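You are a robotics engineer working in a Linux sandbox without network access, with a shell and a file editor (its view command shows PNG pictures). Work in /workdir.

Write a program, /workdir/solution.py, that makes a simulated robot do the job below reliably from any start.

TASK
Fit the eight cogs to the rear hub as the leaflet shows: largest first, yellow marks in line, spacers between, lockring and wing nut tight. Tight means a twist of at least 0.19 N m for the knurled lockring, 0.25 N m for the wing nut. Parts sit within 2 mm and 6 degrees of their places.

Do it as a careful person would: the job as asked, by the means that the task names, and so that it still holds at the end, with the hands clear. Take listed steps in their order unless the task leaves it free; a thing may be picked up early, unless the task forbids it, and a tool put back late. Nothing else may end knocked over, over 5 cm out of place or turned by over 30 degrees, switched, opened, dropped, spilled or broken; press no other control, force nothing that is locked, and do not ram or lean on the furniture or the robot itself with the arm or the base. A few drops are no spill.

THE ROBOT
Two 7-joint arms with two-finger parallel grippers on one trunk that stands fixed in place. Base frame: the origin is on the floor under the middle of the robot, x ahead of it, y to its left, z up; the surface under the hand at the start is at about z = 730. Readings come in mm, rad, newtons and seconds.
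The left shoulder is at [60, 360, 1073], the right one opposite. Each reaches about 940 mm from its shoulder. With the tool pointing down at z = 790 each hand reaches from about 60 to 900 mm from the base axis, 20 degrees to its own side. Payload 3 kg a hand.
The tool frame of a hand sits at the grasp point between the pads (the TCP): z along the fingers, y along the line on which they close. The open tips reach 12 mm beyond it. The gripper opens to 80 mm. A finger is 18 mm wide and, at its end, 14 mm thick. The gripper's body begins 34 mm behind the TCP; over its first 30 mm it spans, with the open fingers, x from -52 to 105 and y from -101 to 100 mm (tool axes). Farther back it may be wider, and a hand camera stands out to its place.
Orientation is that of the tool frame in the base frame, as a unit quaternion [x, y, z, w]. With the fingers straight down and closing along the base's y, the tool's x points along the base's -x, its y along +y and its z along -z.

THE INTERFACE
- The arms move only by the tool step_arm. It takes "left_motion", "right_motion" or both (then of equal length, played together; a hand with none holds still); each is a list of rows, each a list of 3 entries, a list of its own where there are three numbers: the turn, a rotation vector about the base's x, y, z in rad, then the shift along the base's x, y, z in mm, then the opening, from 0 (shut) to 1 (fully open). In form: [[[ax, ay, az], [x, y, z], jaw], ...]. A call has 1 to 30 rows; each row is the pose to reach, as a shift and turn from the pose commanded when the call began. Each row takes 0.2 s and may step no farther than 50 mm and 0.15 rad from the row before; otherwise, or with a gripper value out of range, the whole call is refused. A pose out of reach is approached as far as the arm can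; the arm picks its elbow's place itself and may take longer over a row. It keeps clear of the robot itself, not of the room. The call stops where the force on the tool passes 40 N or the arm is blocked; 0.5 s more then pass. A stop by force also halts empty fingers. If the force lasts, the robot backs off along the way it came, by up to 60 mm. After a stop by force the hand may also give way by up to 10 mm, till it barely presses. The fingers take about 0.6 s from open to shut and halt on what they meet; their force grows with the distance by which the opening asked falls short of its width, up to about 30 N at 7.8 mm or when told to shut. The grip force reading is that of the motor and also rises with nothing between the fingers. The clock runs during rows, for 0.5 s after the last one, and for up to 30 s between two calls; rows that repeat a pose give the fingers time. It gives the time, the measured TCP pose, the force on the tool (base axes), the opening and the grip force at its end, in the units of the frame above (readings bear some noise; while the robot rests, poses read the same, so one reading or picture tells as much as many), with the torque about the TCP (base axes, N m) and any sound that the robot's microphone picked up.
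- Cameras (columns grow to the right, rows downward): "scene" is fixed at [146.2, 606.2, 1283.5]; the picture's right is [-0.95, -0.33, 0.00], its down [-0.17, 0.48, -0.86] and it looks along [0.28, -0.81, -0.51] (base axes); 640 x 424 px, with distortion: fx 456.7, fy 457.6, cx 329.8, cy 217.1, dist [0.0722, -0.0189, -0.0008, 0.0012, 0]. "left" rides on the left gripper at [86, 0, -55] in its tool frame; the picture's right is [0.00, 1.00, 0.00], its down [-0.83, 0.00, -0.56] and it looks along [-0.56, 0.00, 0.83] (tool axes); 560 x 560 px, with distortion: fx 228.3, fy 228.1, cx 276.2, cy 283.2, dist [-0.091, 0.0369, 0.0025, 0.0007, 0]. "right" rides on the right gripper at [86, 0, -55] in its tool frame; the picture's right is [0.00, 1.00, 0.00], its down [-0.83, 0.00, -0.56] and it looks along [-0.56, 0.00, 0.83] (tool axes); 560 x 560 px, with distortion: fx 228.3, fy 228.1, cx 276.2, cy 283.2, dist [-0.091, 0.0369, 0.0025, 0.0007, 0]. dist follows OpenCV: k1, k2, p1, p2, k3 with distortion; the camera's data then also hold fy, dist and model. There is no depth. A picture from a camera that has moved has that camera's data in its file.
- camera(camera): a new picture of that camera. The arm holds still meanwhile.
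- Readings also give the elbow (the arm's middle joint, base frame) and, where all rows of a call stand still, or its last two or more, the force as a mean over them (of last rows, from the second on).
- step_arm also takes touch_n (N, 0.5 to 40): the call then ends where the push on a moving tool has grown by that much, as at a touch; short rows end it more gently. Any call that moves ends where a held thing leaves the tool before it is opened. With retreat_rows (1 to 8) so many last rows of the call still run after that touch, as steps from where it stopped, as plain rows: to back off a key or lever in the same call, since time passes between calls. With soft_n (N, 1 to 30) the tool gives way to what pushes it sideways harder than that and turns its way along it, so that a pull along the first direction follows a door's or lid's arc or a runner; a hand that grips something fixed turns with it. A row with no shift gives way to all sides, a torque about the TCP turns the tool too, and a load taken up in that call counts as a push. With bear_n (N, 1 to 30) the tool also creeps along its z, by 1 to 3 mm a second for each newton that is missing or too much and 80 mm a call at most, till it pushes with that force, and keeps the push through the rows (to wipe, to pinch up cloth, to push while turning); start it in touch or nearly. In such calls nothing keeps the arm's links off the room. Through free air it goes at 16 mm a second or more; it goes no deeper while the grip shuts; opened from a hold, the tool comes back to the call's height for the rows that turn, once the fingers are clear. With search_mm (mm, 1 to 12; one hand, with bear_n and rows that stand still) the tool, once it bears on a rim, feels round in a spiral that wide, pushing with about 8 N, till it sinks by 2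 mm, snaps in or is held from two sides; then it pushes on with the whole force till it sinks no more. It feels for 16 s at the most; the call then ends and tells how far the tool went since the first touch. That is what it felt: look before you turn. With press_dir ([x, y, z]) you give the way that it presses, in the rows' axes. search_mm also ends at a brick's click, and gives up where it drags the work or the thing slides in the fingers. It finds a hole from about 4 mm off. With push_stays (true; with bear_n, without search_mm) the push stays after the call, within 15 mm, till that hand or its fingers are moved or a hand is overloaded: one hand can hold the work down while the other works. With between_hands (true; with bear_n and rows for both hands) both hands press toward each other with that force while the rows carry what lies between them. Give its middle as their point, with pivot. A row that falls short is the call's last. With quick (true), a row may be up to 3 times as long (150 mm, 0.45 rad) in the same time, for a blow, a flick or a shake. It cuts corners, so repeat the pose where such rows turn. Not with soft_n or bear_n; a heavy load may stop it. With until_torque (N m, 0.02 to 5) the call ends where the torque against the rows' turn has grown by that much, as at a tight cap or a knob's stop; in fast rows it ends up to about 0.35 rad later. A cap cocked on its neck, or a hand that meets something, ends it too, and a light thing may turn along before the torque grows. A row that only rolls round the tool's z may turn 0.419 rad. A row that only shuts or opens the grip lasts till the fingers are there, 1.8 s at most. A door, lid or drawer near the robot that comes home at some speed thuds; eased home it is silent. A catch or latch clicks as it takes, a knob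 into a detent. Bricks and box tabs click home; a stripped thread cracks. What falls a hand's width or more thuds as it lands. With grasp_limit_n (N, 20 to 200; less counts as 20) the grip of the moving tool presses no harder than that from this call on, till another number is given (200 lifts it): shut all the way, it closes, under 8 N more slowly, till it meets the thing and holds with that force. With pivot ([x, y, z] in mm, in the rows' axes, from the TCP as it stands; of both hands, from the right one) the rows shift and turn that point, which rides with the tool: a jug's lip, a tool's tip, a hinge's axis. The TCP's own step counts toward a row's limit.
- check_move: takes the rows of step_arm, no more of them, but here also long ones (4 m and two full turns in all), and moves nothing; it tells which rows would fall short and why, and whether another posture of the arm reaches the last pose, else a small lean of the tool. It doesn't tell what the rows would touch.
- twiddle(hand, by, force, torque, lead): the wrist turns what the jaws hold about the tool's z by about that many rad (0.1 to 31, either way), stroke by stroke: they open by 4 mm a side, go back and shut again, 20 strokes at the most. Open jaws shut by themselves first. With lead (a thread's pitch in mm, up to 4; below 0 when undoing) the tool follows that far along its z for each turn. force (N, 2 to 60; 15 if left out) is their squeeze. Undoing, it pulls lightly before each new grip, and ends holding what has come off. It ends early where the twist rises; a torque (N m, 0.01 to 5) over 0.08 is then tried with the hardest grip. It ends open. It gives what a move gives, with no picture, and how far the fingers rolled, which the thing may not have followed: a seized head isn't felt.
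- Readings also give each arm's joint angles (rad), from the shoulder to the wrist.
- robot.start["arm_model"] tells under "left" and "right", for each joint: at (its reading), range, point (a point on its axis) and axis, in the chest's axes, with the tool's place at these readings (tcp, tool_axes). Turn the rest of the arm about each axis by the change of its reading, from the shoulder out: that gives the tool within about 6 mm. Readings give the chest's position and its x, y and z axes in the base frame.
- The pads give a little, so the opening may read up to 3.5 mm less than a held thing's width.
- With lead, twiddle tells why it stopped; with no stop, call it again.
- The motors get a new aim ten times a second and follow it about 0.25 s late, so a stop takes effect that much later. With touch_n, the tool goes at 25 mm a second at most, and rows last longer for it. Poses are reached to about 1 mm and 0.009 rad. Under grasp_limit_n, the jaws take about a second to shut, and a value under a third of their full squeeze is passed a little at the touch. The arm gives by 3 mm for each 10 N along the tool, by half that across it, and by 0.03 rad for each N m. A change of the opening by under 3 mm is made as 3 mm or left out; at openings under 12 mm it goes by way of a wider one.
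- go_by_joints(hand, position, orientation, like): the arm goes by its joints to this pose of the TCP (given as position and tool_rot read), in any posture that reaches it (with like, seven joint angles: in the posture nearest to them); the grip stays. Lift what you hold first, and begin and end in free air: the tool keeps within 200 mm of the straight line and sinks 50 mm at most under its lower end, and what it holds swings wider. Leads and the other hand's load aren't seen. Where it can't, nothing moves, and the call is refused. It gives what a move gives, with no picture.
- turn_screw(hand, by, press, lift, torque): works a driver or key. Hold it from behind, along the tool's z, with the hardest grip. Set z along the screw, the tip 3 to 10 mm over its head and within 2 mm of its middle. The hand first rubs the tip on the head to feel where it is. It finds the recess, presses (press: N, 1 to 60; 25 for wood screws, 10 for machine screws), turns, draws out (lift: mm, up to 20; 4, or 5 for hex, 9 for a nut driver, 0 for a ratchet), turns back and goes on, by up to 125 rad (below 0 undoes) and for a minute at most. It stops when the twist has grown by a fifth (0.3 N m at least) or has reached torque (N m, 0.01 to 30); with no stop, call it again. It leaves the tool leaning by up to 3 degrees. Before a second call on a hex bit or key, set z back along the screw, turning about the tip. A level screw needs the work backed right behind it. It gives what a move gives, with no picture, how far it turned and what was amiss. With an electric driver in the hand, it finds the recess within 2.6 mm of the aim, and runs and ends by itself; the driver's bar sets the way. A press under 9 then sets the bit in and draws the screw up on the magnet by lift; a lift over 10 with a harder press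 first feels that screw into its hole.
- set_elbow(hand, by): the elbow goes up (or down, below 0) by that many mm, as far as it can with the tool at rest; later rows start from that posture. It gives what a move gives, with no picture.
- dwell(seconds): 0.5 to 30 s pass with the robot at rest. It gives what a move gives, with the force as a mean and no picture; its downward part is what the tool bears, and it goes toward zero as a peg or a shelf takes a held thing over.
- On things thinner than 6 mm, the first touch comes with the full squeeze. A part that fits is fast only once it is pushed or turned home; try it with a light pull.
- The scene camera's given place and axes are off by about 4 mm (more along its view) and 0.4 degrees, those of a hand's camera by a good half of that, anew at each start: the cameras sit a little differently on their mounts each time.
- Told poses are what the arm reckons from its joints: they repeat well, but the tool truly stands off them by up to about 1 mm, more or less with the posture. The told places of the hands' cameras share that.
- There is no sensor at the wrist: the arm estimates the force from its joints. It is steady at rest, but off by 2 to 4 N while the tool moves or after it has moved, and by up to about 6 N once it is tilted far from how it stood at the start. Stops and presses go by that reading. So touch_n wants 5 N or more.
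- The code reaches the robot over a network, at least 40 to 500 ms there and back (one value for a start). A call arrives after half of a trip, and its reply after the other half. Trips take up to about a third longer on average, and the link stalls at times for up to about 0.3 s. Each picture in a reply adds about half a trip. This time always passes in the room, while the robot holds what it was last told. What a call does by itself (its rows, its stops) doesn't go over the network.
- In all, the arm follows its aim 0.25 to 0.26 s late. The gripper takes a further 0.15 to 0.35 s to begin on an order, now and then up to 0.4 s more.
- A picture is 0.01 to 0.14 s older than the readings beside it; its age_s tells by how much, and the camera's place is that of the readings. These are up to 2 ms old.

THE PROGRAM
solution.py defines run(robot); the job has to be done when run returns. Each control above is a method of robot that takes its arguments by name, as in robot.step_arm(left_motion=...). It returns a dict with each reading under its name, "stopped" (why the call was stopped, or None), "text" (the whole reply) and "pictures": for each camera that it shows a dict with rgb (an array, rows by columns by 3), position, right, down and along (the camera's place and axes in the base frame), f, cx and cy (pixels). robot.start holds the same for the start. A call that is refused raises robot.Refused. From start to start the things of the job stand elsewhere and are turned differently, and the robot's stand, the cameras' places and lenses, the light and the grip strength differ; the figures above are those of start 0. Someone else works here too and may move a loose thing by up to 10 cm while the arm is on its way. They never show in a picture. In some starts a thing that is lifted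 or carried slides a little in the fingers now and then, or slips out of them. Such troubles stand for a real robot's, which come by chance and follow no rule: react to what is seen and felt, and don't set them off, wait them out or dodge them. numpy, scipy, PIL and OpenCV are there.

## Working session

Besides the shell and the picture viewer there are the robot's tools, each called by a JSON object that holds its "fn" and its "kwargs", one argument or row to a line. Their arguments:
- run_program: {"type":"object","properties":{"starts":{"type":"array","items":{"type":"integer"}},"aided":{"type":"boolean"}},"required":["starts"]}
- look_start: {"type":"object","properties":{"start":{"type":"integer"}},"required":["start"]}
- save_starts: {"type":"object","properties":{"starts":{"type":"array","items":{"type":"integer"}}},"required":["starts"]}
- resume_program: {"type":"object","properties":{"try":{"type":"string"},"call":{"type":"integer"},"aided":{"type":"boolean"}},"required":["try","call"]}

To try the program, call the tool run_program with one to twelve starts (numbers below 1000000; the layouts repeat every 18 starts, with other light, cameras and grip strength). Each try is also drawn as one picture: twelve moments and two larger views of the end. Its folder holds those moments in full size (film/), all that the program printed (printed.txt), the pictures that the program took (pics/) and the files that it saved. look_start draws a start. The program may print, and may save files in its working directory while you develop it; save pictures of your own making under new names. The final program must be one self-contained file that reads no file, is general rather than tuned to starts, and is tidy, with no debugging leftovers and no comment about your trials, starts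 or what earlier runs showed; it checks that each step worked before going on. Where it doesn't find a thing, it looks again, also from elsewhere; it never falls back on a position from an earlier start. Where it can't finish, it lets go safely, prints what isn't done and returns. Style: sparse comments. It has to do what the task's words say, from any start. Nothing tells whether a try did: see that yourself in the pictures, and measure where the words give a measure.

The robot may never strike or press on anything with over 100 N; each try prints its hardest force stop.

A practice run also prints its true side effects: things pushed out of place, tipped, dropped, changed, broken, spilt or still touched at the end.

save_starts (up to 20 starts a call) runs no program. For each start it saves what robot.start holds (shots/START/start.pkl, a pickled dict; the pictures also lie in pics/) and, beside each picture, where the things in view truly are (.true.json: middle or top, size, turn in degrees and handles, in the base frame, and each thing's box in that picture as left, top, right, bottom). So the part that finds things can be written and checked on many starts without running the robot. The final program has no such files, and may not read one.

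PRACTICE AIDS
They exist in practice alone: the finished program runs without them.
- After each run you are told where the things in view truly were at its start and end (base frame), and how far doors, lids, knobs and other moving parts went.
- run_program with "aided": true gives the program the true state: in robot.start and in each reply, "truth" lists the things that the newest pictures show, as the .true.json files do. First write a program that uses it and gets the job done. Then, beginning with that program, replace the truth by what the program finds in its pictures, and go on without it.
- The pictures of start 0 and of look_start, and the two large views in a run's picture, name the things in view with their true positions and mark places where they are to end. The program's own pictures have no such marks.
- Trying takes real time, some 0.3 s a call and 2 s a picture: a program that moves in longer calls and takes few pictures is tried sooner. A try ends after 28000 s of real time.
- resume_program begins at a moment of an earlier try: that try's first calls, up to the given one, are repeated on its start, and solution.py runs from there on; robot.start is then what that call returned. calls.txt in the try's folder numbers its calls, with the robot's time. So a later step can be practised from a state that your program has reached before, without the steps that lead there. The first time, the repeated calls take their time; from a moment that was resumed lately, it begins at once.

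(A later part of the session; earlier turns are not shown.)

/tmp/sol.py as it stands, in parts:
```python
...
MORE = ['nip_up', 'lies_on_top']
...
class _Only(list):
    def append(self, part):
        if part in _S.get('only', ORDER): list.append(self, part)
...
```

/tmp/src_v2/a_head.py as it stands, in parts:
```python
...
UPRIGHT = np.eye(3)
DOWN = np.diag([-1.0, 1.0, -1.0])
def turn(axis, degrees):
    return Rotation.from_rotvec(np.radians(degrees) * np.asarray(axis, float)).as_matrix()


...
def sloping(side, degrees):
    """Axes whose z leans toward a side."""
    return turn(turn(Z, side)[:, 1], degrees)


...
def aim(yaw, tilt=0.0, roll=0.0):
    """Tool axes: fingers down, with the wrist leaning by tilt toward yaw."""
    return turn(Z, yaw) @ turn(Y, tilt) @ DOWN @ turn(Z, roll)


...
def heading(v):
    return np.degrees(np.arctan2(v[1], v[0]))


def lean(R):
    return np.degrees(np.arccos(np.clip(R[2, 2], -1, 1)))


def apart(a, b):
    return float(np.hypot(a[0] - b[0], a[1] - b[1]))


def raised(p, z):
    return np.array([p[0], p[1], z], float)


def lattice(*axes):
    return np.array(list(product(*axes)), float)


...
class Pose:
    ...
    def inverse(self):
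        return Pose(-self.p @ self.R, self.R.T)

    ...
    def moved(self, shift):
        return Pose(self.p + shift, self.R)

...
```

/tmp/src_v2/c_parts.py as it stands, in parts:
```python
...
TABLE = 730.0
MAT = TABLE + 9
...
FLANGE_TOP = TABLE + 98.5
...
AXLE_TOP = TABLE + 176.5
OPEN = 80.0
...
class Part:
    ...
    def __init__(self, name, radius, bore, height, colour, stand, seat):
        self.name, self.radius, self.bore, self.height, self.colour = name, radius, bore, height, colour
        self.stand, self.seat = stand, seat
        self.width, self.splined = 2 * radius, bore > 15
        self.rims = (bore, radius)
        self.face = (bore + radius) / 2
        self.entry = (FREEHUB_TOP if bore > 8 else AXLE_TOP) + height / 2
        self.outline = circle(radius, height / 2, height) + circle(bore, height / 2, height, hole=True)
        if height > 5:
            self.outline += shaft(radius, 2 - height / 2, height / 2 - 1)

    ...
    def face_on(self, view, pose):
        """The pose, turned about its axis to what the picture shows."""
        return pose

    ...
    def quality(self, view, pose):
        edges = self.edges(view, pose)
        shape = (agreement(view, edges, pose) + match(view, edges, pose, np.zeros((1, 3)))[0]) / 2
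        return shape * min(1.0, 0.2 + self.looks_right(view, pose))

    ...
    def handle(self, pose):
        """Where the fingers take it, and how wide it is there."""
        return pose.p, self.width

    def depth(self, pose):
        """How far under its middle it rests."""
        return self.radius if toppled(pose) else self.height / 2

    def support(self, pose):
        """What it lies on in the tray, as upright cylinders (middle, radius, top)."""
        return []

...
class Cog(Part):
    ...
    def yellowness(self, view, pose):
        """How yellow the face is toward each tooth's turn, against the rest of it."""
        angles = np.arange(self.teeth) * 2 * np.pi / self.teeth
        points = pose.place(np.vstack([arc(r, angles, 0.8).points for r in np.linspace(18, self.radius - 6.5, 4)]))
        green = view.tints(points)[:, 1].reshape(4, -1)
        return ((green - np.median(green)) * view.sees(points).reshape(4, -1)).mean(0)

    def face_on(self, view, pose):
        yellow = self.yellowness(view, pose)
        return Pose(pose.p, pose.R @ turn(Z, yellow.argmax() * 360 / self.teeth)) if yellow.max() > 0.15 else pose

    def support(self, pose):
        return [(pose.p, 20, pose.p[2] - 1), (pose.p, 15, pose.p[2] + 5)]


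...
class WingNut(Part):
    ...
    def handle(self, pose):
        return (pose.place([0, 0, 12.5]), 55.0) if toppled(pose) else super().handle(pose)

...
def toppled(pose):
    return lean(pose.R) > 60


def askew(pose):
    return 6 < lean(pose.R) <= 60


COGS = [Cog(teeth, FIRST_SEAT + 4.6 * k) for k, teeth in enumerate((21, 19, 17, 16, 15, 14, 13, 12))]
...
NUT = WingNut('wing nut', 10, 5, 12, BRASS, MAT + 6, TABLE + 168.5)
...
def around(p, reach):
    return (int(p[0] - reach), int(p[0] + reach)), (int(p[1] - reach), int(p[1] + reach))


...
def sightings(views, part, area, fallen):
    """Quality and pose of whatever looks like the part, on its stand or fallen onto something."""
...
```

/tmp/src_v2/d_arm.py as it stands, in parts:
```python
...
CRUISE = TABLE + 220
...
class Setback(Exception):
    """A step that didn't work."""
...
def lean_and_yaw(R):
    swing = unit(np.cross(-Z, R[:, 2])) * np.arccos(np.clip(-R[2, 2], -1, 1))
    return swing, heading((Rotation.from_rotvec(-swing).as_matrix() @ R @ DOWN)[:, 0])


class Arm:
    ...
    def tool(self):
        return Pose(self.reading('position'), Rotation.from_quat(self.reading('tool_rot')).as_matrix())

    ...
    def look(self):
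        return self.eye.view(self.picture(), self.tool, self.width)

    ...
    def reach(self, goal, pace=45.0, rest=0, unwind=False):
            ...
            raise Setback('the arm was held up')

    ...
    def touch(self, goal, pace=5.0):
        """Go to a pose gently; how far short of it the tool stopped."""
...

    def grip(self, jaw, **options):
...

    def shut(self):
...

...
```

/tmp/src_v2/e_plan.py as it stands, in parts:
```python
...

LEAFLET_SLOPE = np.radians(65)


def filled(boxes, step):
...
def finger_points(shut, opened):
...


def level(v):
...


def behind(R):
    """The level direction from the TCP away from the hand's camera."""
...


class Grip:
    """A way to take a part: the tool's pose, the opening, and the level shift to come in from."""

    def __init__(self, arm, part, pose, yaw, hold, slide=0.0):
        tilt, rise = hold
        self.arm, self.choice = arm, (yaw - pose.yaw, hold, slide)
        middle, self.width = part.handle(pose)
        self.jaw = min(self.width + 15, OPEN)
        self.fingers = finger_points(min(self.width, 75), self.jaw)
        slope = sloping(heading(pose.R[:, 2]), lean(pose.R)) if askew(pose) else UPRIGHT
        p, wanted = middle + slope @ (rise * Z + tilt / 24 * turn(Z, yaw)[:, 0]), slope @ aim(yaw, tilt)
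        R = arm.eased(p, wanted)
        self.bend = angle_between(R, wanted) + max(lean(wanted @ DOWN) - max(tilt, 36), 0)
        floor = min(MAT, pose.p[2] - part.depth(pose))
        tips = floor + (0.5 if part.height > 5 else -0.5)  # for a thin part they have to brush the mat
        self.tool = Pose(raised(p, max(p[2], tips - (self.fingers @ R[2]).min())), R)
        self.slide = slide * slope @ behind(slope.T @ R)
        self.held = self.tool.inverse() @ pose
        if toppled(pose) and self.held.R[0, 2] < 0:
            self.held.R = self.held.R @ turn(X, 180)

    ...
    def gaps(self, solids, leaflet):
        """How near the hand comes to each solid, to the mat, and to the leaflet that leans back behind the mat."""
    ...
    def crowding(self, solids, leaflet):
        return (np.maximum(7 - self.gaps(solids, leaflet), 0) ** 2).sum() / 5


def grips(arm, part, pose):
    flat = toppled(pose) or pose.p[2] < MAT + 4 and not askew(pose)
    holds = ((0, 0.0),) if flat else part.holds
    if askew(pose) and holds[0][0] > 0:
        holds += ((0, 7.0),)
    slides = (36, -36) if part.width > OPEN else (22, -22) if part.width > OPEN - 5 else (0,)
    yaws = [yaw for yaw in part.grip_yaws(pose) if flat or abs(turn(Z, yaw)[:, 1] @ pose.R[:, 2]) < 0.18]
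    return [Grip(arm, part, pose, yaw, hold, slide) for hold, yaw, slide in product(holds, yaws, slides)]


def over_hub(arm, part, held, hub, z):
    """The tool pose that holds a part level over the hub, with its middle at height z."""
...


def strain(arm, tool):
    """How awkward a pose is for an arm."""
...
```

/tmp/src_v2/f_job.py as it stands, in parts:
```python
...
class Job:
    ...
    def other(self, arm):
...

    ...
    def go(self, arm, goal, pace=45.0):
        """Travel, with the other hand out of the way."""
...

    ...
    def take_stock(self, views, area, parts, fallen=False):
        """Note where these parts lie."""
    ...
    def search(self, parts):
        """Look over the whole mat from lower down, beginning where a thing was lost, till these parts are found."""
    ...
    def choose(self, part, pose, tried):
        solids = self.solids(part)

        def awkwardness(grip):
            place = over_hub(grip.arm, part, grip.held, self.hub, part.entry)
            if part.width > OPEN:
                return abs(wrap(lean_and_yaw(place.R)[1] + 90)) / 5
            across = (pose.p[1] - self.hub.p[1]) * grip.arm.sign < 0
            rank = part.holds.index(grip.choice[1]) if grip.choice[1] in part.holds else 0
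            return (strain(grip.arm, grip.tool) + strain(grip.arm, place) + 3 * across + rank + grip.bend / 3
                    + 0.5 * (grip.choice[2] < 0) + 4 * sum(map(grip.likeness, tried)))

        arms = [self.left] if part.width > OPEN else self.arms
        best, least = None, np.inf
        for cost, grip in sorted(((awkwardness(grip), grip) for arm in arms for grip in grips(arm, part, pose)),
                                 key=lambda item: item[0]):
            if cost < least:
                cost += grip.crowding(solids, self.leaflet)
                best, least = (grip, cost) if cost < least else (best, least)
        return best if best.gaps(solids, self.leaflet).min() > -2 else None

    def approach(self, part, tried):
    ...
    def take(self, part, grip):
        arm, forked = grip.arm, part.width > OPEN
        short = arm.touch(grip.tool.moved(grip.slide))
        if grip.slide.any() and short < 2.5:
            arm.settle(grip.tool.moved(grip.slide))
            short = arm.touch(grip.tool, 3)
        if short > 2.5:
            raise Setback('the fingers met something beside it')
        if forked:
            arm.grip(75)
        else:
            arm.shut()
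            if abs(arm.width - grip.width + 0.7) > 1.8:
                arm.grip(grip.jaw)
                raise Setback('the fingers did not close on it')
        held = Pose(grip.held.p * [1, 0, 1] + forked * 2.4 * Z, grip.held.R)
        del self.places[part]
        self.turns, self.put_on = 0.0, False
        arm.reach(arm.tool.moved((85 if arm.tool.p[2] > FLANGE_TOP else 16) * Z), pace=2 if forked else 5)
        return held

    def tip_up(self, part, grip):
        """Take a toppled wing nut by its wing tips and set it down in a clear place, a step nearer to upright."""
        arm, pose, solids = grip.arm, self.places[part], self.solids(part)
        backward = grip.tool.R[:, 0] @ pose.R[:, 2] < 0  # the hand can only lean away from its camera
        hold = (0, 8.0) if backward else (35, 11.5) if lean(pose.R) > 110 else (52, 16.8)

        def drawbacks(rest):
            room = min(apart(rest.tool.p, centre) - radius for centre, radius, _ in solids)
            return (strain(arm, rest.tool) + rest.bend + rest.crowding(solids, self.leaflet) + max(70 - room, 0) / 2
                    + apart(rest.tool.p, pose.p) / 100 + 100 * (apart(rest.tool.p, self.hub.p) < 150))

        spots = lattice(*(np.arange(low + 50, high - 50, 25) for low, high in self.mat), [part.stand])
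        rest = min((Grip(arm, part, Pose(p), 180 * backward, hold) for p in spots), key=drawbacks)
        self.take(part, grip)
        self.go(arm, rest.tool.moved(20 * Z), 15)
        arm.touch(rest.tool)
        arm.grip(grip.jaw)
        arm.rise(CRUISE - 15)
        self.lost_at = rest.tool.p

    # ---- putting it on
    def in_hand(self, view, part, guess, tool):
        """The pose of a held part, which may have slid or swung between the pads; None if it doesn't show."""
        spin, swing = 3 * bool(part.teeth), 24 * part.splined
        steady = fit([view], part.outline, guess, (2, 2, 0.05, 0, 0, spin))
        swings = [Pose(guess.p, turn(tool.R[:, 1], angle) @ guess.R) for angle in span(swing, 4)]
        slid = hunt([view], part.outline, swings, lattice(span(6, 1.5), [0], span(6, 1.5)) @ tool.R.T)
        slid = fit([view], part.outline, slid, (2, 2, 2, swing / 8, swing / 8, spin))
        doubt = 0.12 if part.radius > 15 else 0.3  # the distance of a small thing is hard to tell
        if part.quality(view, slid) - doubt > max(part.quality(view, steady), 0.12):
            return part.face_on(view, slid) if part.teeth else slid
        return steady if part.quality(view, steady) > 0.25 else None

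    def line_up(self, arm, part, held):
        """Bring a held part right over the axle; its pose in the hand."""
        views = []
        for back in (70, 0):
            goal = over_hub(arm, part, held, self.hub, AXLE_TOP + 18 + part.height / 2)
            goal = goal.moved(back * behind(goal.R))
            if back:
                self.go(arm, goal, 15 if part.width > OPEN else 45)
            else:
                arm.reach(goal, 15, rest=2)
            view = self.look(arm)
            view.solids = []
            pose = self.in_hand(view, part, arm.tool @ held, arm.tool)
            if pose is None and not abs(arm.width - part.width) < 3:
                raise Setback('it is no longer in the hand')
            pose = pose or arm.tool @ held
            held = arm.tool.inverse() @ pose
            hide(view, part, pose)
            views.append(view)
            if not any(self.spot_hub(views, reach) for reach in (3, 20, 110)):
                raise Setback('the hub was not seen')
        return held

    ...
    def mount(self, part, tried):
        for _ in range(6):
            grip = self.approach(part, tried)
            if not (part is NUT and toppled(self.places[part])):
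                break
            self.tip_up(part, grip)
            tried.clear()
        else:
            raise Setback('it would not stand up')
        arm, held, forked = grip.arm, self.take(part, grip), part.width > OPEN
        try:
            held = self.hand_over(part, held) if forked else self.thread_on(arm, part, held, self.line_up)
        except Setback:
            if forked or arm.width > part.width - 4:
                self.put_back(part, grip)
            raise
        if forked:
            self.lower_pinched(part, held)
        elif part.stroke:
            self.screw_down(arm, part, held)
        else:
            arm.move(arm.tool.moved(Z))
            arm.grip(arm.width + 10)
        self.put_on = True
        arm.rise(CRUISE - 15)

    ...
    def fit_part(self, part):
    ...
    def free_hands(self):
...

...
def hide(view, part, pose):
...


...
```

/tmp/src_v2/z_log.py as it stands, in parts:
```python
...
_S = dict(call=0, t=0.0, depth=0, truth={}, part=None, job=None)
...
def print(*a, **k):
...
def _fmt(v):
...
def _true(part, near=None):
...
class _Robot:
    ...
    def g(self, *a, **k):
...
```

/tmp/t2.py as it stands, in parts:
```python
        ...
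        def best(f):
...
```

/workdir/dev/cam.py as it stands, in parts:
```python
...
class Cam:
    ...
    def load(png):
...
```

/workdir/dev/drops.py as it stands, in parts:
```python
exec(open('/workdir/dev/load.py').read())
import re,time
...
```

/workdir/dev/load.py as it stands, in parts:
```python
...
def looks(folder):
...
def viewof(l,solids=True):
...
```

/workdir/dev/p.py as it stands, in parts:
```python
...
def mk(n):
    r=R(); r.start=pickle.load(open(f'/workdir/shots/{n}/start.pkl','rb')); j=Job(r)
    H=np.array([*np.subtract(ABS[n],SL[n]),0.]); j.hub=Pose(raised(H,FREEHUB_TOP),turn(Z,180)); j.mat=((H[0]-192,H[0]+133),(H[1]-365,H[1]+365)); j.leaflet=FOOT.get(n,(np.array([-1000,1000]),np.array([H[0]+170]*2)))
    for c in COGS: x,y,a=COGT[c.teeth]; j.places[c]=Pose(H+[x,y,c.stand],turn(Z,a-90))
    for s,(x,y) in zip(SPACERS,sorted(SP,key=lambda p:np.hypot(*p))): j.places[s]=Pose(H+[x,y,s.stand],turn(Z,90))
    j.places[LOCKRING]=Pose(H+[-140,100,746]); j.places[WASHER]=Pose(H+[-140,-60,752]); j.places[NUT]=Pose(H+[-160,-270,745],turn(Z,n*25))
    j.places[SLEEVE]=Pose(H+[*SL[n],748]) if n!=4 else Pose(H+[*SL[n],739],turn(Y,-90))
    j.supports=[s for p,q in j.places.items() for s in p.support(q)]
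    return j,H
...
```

```bash
cd /workdir; python3 - <<'E'
import re
def sub(f,a,b):
    s=open(f).read(); assert s.count(a)==1,(f,a,s.count(a)); open(f,'w').write(s.replace(a,b))
C,E_,F='src/c_parts.py','src/e_plan.py','src/f_job.py'
sub(C,"""        self.rims = (bore, radius)
""","""        self.wall = radius - np.sqrt(max(bore ** 2 - 9 ** 2, 0))  # between flat pads, with one in the bore
        self.rims = (bore, radius)
""")
sub(E_,"""LEAFLET_SLOPE = np.radians(65)
""","""LEAFLET_SLOPE = np.radians(65)
WALL_HOLDS = ((0, 9.5), (20, 11.8), (34, 12.5))
""")
sub(E_,'''    """A way to take a part: the tool's pose, the opening, and the level shift to come in from."""

    def __init__(self, arm, part, pose, yaw, hold, slide=0.0):
        tilt, rise = hold
        self.arm, self.choice = arm, (yaw - pose.yaw, hold, slide)
        middle, self.width = part.handle(pose)
        self.jaw = min(self.width + 15, OPEN)
        self.fingers = finger_points(min(self.width, 75), self.jaw)
        slope = sloping(heading(pose.R[:, 2]), lean(pose.R)) if askew(pose) else UPRIGHT
''','''    """A way to take a part. slide: the level shift to come in from. wall: 1 or -1 to have one finger in the bore."""

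    def __init__(self, arm, part, pose, yaw, hold, slide=0.0, wall=0):
        tilt, rise = hold
        self.arm, self.wall, self.choice = arm, wall, (yaw - pose.yaw, hold, slide, wall)
        slope = sloping(heading(pose.R[:, 2]), lean(pose.R)) if askew(pose) else UPRIGHT
        middle, self.width = part.handle(pose)
        if wall:
            middle, self.width = middle + slope @ turn(Z, yaw)[:, 1] * wall * (part.radius - part.wall / 2), part.wall
        self.jaw = min(self.width + 15, OPEN)
        self.fingers = finger_points(min(self.width, 75), self.jaw)
''')
sub(E_,'''        floor = min(MAT, pose.p[2] - part.depth(pose))
        tips = floor + (0.5 if part.height > 5 else -0.5)  # for a thin part they have to brush the mat
        self.tool = Pose(raised(p, max(p[2], tips - (self.fingers @ R[2]).min())), R)
''','''        lowest = min(MAT, pose.p[2] - part.depth(pose)) + 0.5 - (self.fingers @ R[2]).min()
        self.tool = Pose(raised(p, max(p[2], lowest)), R)
        self.shallow = bool(wall) or part.height < 5 and p[2] < lowest and not askew(pose)
''')
sub(E_,'''        return (np.maximum(7 - self.gaps(solids, leaflet), 0) ** 2).sum() / 5
''','''        gaps = self.gaps(solids, leaflet)
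        return (np.maximum(7 - gaps, 0) ** 2).sum() / 5 + BLOCKED * (gaps.min() < -2)
''')
sub(E_,"""WALL_HOLDS =""","""BLOCKED = 1000.0
WALL_HOLDS =""")
sub(E_,'''    return [Grip(arm, part, pose, yaw, hold, slide) for hold, yaw, slide in product(holds, yaws, slides)]
''','''    ways = list(product(yaws, holds, slides))
    if part.splined and (askew(pose) or pose.p[2] < part.stand - 1):
        ways += product(yaws, WALL_HOLDS, [0], (1, -1))
    return [Grip(arm, part, pose, *way) for way in ways]
''')
sub(F,'''            rank = part.holds.index(grip.choice[1]) if grip.choice[1] in part.holds else 0
            return (strain(grip.arm, grip.tool) + strain(grip.arm, place) + 3 * across + rank + grip.bend / 3
                    + 0.5 * (grip.choice[2] < 0) + 4 * sum(map(grip.likeness, tried)))
''','''            holds = WALL_HOLDS if grip.wall else part.holds
            rank = holds.index(grip.choice[1]) if grip.choice[1] in holds else 0
            return (strain(grip.arm, grip.tool) + (20 if grip.wall else strain(grip.arm, place)) + 3 * across + rank
                    + grip.bend / 3 + 0.5 * (grip.choice[2] < 0) + 4 * sum(map(grip.likeness, tried)))
''')
sub(F,'''        best, least = None, np.inf
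''','''        best, least = None, BLOCKED
''')
sub(F,'''        return best if best.gaps(solids, self.leaflet).min() > -2 else None
''','''        return best
''')
sub(F,'''        if forked:
            arm.grip(75)
        else:
            arm.shut()
            if abs(arm.width - grip.width + 0.7) > 1.8:
''','''        if grip.shallow:
            arm.touch(arm.tool @ Pose(4 * Z), 2)
        if forked:
            arm.grip(75)
        else:
            arm.shut()
            if not (1.5 if grip.wall else grip.width - 2.5) < arm.width < grip.width + (3 if grip.wall else 1.1):
''')
sub(F,'''        del self.places[part]
        self.turns, self.put_on = 0.0, False
        arm.reach(arm.tool.moved((85 if arm.tool.p[2] > FLANGE_TOP else 16) * Z), pace=2 if forked else 5)
        return held

    def tip_up(self, part, grip):
        """Take a toppled wing nut by its wing tips and set it down in a clear place, a step nearer to upright."""
        arm, pose, solids = grip.arm, self.places[part], self.solids(part)
        backward = grip.tool.R[:, 0] @ pose.R[:, 2] < 0  # the hand can only lean away from its camera
        hold = (0, 8.0) if backward else (35, 11.5) if lean(pose.R) > 110 else (52, 16.8)

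        def drawbacks(rest):
            room = min(apart(rest.tool.p, centre) - radius for centre, radius, _ in solids)
            return (strain(arm, rest.tool) + rest.bend + rest.crowding(solids, self.leaflet) + max(70 - room, 0) / 2
                    + apart(rest.tool.p, pose.p) / 100 + 100 * (apart(rest.tool.p, self.hub.p) < 150))

        spots = lattice(*(np.arange(low + 50, high - 50, 25) for low, high in self.mat), [part.stand])
        rest = min((Grip(arm, part, Pose(p), 180 * backward, hold) for p in spots), key=drawbacks)
        self.take(part, grip)
        self.go(arm, rest.tool.moved(20 * Z), 15)
        arm.touch(rest.tool)
        arm.grip(grip.jaw)
        arm.rise(CRUISE - 15)
        self.lost_at = rest.tool.p
''','''        p = self.places.pop(part).p
        self.turns, self.put_on = 0.0, False
        overhung = max(part.radius + COGS[0].radius + 5 - apart(p, self.hub.p), 0)
        lift = 85 * Z if arm.tool.p[2] > FLANGE_TOP else 16 * Z + overhung * (level(p - self.hub.p) + Z)
        arm.reach(arm.tool.moved(lift), pace=2 if forked else 5)
        return held

    # ---- setting a fallen part right

    def lay_down(self, arm, part, *way):
        """Set what the hand holds on a clear stretch of the mat, with the hand as in that way of taking it."""
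        solids = self.solids(part)

        def drawbacks(rest):
            p = (rest.tool @ rest.held).p
            room = min(apart(p, centre) - radius for centre, radius, _ in solids)
            return (strain(arm, rest.tool) + rest.bend + rest.crowding(solids, self.leaflet) + max(70 - room, 0) / 2
                    + apart(p, arm.tool.p) / 100 + 100 * (apart(p, self.hub.p) < 150))

        spots = lattice(*(np.arange(low + 50, high - 50, 25) for low, high in self.mat), [MAT + part.height / 2])
        rest = min((Grip(arm, part, Pose(p), *way) for p in spots), key=drawbacks)
        self.go(arm, rest.tool.moved(20 * Z), 15)
        arm.touch(rest.tool)
        arm.grip(rest.jaw)
        arm.rise(CRUISE - 15)
        self.lost_at = rest.tool.p

    def tip_up(self, part, grip):
        """Take a toppled wing nut by its wing tips and set it down a step nearer to upright."""
        pose = self.places[part]
        backward = grip.tool.R[:, 0] @ pose.R[:, 2] < 0  # the hand can only lean away from its camera
        hold = (0, 8.0) if backward else (35, 11.5) if lean(pose.R) > 110 else (52, 16.8)
        self.take(part, grip)
        self.lay_down(grip.arm, part, 180 * backward, hold)

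    def fish_out(self, part, grip):
        """Take a ring out of a tight corner by its wall."""
        self.take(part, grip)
        self.lay_down(grip.arm, part, 85 * grip.arm.sign * bool(grip.choice[1][0]), *grip.choice[1:])

    def turn_over(self, giver, part, held):
        """Pass a cog from hand to hand, face to face, and lay it down the other way up."""
        taker, tilt = self.other(giver), 90 + np.degrees(np.arcsin(held.R[0, 2])) / 2
        self.go(giver, Pose([480, 0, TABLE + 310], aim(90 * giver.sign, tilt)), 15)
        facing = Pose((giver.tool @ held).p, aim(90 * taker.sign, tilt, 90 * taker.sign))
        pinch = facing @ Pose([0, part.radius - part.wall / 2, -5])
        taker.jaw = part.wall + 15
        taker.reach(pinch @ Pose(-150 * Z))
        taker.reach(pinch @ Pose(-30 * Z), rest=1)
        if taker.touch(pinch) < 2.5:
            taker.shut()
        passed = abs(taker.width - part.wall) < 4
        spare = giver if passed else taker
        spare.grip(spare.width + 15)
        spare.reach(spare.tool @ Pose(-60 * Z), pace=15)
        spare.reach(Pose([480, 290 * spare.sign, TABLE + 310], aim(0)))
        if passed:
            self.lay_down(taker, part, 0, (0, 5.0), 0, 1)
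''')
sub(F,'''        if part.quality(view, slid) - doubt > max(part.quality(view, steady), 0.12):
            return part.face_on(view, slid) if part.teeth else slid
        return steady if part.quality(view, steady) > 0.25 else None
''','''        pose = slid if part.quality(view, slid) - doubt > max(part.quality(view, steady), 0.12) else steady
        if pose is steady and part.quality(view, steady) < 0.25:
            return None
        return part.face_on(view, pose) if part.teeth else pose
''')
sub(F,'''            pose = pose or arm.tool @ held
            held = arm.tool.inverse() @ pose
            hide(view, part, pose)
''','''            face_down = pose and part in COGS[1:] and part.yellowness(view, pose).max() < 0.3
            pose = pose or arm.tool @ held
            held = arm.tool.inverse() @ pose
            if face_down:
                self.turn_over(arm, part, held)
                raise Setback('it lay face down')
            hide(view, part, pose)
''')
sub(F,'''            if not (part is NUT and toppled(self.places[part])):
                break
            self.tip_up(part, grip)
            tried.clear()
        else:
            raise Setback('it would not stand up')
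''','''            if grip.wall:
                self.fish_out(part, grip)
            elif part is NUT and toppled(self.places[part]):
                self.tip_up(part, grip)
            else:
                break
            tried.clear()
        else:
            raise Setback('it could not be set right')
''')
sub(F,'''            if forked or arm.width > part.width - 4:
''','''            if forked or not arm.jaw and arm.width > part.width - 4:
''')
E
cat > /tmp/off.py <<'E'
exec(open('/workdir/dev/load.py').read())
import time
CASES=[(0,104,14),(0,288,12),(1,105,14),(1,206,15),(11,144,13),(11,305,12),(13,191,14),(16,106,12),(3,105,15),(5,104,14),(5,234,16),(5,337,15),(6,216,12),(6,252,12),(7,330,12),(8,243,12)]
class R: pass
for n,call,teeth in CASES:
    L=looks(f'044_start{n}'); calls=sorted(L); i=calls.index(call)
    part=[c for c in COGS if c.teeth==teeth][0]
    r=R(); r.start=pickle.load(open(f'/workdir/shots/{n}/start.pkl','rb'))
    j=Job(r); j.hub=L[call]['hubpose']; j.mounted=[COGS[0]]
    log=open(f'/workdir/runs/044_start{n}/log.txt').read()
    line=[l for l in log.split('\n') if '< take_stock' in l][0]
    import re
    for t,x,y in re.findall(r'(\d\d)g:\S+?\((\S+) (\S+) 762\)',line):
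        c=[c for c in COGS if c.teeth==int(t)][0]; p=Pose([float(x),float(y),762]); j.supports+=c.support(p)
        if c.teeth<teeth: j.places[c]=p
    j.mat=((200,750),(-550,450)); j.leaflet=(np.array([-600,600]),np.array([900,900]))
    m=re.search(r'#%d +< take_stock.*%dg:\S+?\((\S+) (\S+) (\S+)\)'%(call,teeth),log); p=np.array([float(v) for v in m.groups()])
    V=[viewof(L[c]) for c in calls[i-1:i+1]]
    S=[s for s in sightings(V,part,around(p,40),True) if np.linalg.norm(s[1].p-p)<6]
    if not S: print(n,call,'none'); continue
    q,pose=max(S,key=lambda s:s[0])
    t=time.time(); g=j.choose(part,pose,[]); t=time.time()-t
    print(n,call,teeth,'q%.2f'%q,(pose.p-j.hub.p*[1,1,0]).round(),'lean %.0f to %.0f'%(lean(pose.R),heading(pose.R[:,2])),'->',g and (g.arm.side,g.choice[1:],'yaw %.0f lean %.0f'%(lean_and_yaw(g.tool.R)[1],lean(g.tool.R@DOWN)),'gap %.1f'%g.gaps(j.solids(part),j.leaflet).min()),'%.1fs'%t)
E
python3 /tmp/off.py
```

```text
0 104 14 q0.71 [ -3. 116. 759.] lean 33 to 4 -> ('left', ((34, 12.5), 0, -1), 'yaw 176 lean 5', 'gap -0.0') 0.2s
0 288 12 q0.61 [ 82. 118. 762.] lean 0 to -144 -> ('right', ((0, 8.3), 0, 0), 'yaw 110 lean 0', 'gap 5.5') 0.1s
1 105 14 q0.75 [ 13.  69. 752.] lean 21 to 91 -> ('left', ((20, 11.8), 0, -1), 'yaw 82 lean 41', 'gap 1.5') 0.2s
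1 206 15 q0.75 [ 16. 109. 755.] lean 24 to 13 -> ('left', ((0, 9.5), 0, 1), 'yaw 20 lean 24', 'gap 11.8') 0.1s
11 144 13 q0.77 [ -5.  74. 761.] lean 11 to -58 -> ('right', ((34, 12.5), 0, -1), 'yaw 122 lean 23', 'gap 7.5') 0.6s
11 305 12 q0.67 [-47.  50. 751.] lean 24 to 155 -> ('right', ((0, 8.3), 0, 0), 'yaw -45 lean 24', 'gap -0.3') 0.2s
13 191 14 q0.63 [ 60.  16. 756.] lean 31 to 35 -> ('left', ((0, 9.5), 0, -1), 'yaw 52 lean 31', 'gap 4.5') 0.1s
16 106 12 q0.71 [ 51.  47. 753.] lean 23 to 13 -> ('left', ((0, 8.3), 0, 0), 'yaw -176 lean 23', 'gap 0.1') 0.1s
3 105 15 q0.72 [ 11.  72. 751.] lean 19 to 89 -> ('left', ((20, 11.8), 0, -1), 'yaw 80 lean 39', 'gap 2.2') 0.3s
5 104 14 q0.74 [ -2. 106. 758.] lean 33 to -11 -> None 0.2s
5 234 16 q0.66 [ 48.  95. 758.] lean 30 to -132 -> ('left', ((20, 11.8), 0, 1), 'yaw 29 lean 13', 'gap 4.6') 0.2s
5 337 15 q0.72 [ 29.  59. 754.] lean 0 to 114 -> ('left', ((34, 12.5), 0, -1), 'yaw 92 lean 34', 'gap -1.7') 0.6s
6 216 12 q0.50 [ 46.  -1. 759.] lean 46 to -1 -> ('right', ((0, 8.3), 0, 0), 'yaw 6 lean 46', 'gap -0.7') 0.1s
6 252 12 q0.70 [ 73. -22. 740.] lean 0 to -143 -> ('right', ((34, 12.5), 0, 1), 'yaw -67 lean 34', 'gap 11.5') 0.3s
7 330 12 q0.42 [ 34.  70. 762.] lean 0 to -78 -> None 0.2s
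8 243 12 q0.63 [ 56. -42. 755.] lean 22 to -3 -> ('right', ((20, 11.8), 0, -1), 'yaw -30 lean 41', 'gap 3.6') 0.1s
```

```bash
cd /workdir; cat > dev/plan_d.py <<'E'
SEED = 0
MORE += ['fish_out', 'turn_over', 'lay_down']
def setup(n, robot):
    rng = np.random.default_rng(n + 700 + SEED)
    order = [COGS[1 + (n + SEED + 3 * k) % 7] for k in range(4)]
    _S['limit'] = LIMIT; _S['only'] = [COGS[0]]
    class Done(Exception): pass
    lu0 = Job.line_up
    def lu(self, arm, part, held):
        if part is COGS[0]: return lu0(self, arm, part, held)
        if _S['n']:
            held = lu0(self, arm, part, held)
            print('REGAINED', part.name, _fmt(arm.tool @ held), _true(part))
            arm.rise(CRUISE)
            self.lay_down(arm, part, 0, (0, 0.0)) if lean(DOWN @ held.R) < 10 else self.lay_down(arm, part, 85 * arm.sign, (34, 7.5))
            self.places[part] = Pose(raised(self.lost_at, 740)); self.clarity[part] = 0.6
            raise Done
        _S['n'] += 1
        goal = over_hub(arm, part, held, self.hub, AXLE_TOP + 18 + part.height / 2)
        self.go(arm, goal.moved(rng.choice([70, 70, 55]) * behind(goal.R)))
        at = (arm.tool @ held).p
        arm.grip(OPEN); arm.grip(0); self.look(arm)
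        T = _true(part)
        print('DROPPED', part.name, 'from %.0f' % apart(at, self.hub.p), 'lies', [((np.array(c, float) - self.hub.p).round().tolist()[:2], round(c[2]), tl) for c, y, tl in T])
        raise Setback('dropped on purpose')
    Job.line_up = lu
    s0 = Job.search
    def search(self, parts):
        s0(self, parts)
        if len(parts) == 1 and parts[0] not in self.places and _S.get('n'): print('LOST'); raise Done
    Job.search = search
    def stand_clear(self):
        for part in order:
            _S['n'] = 0; _S['only'].append(part); self.duds = []
            try: self.fit_part(part)
            except Done: self.free_hands()
            except Setback as e: print('GAVE UP', e); self.free_hands()
    Job.stand_clear = stand_clear
LIMIT = 400
E
sed -i 's/> haul|> tip_up|> turn_over/> fish_out|> tip_up|> turn_over/; s/(haul|tip_up|turn_over)/(fish_out|tip_up|turn_over)/' dev/ct; dev/mk dev/plan_d.py
```

```text
1861 solution.py
```

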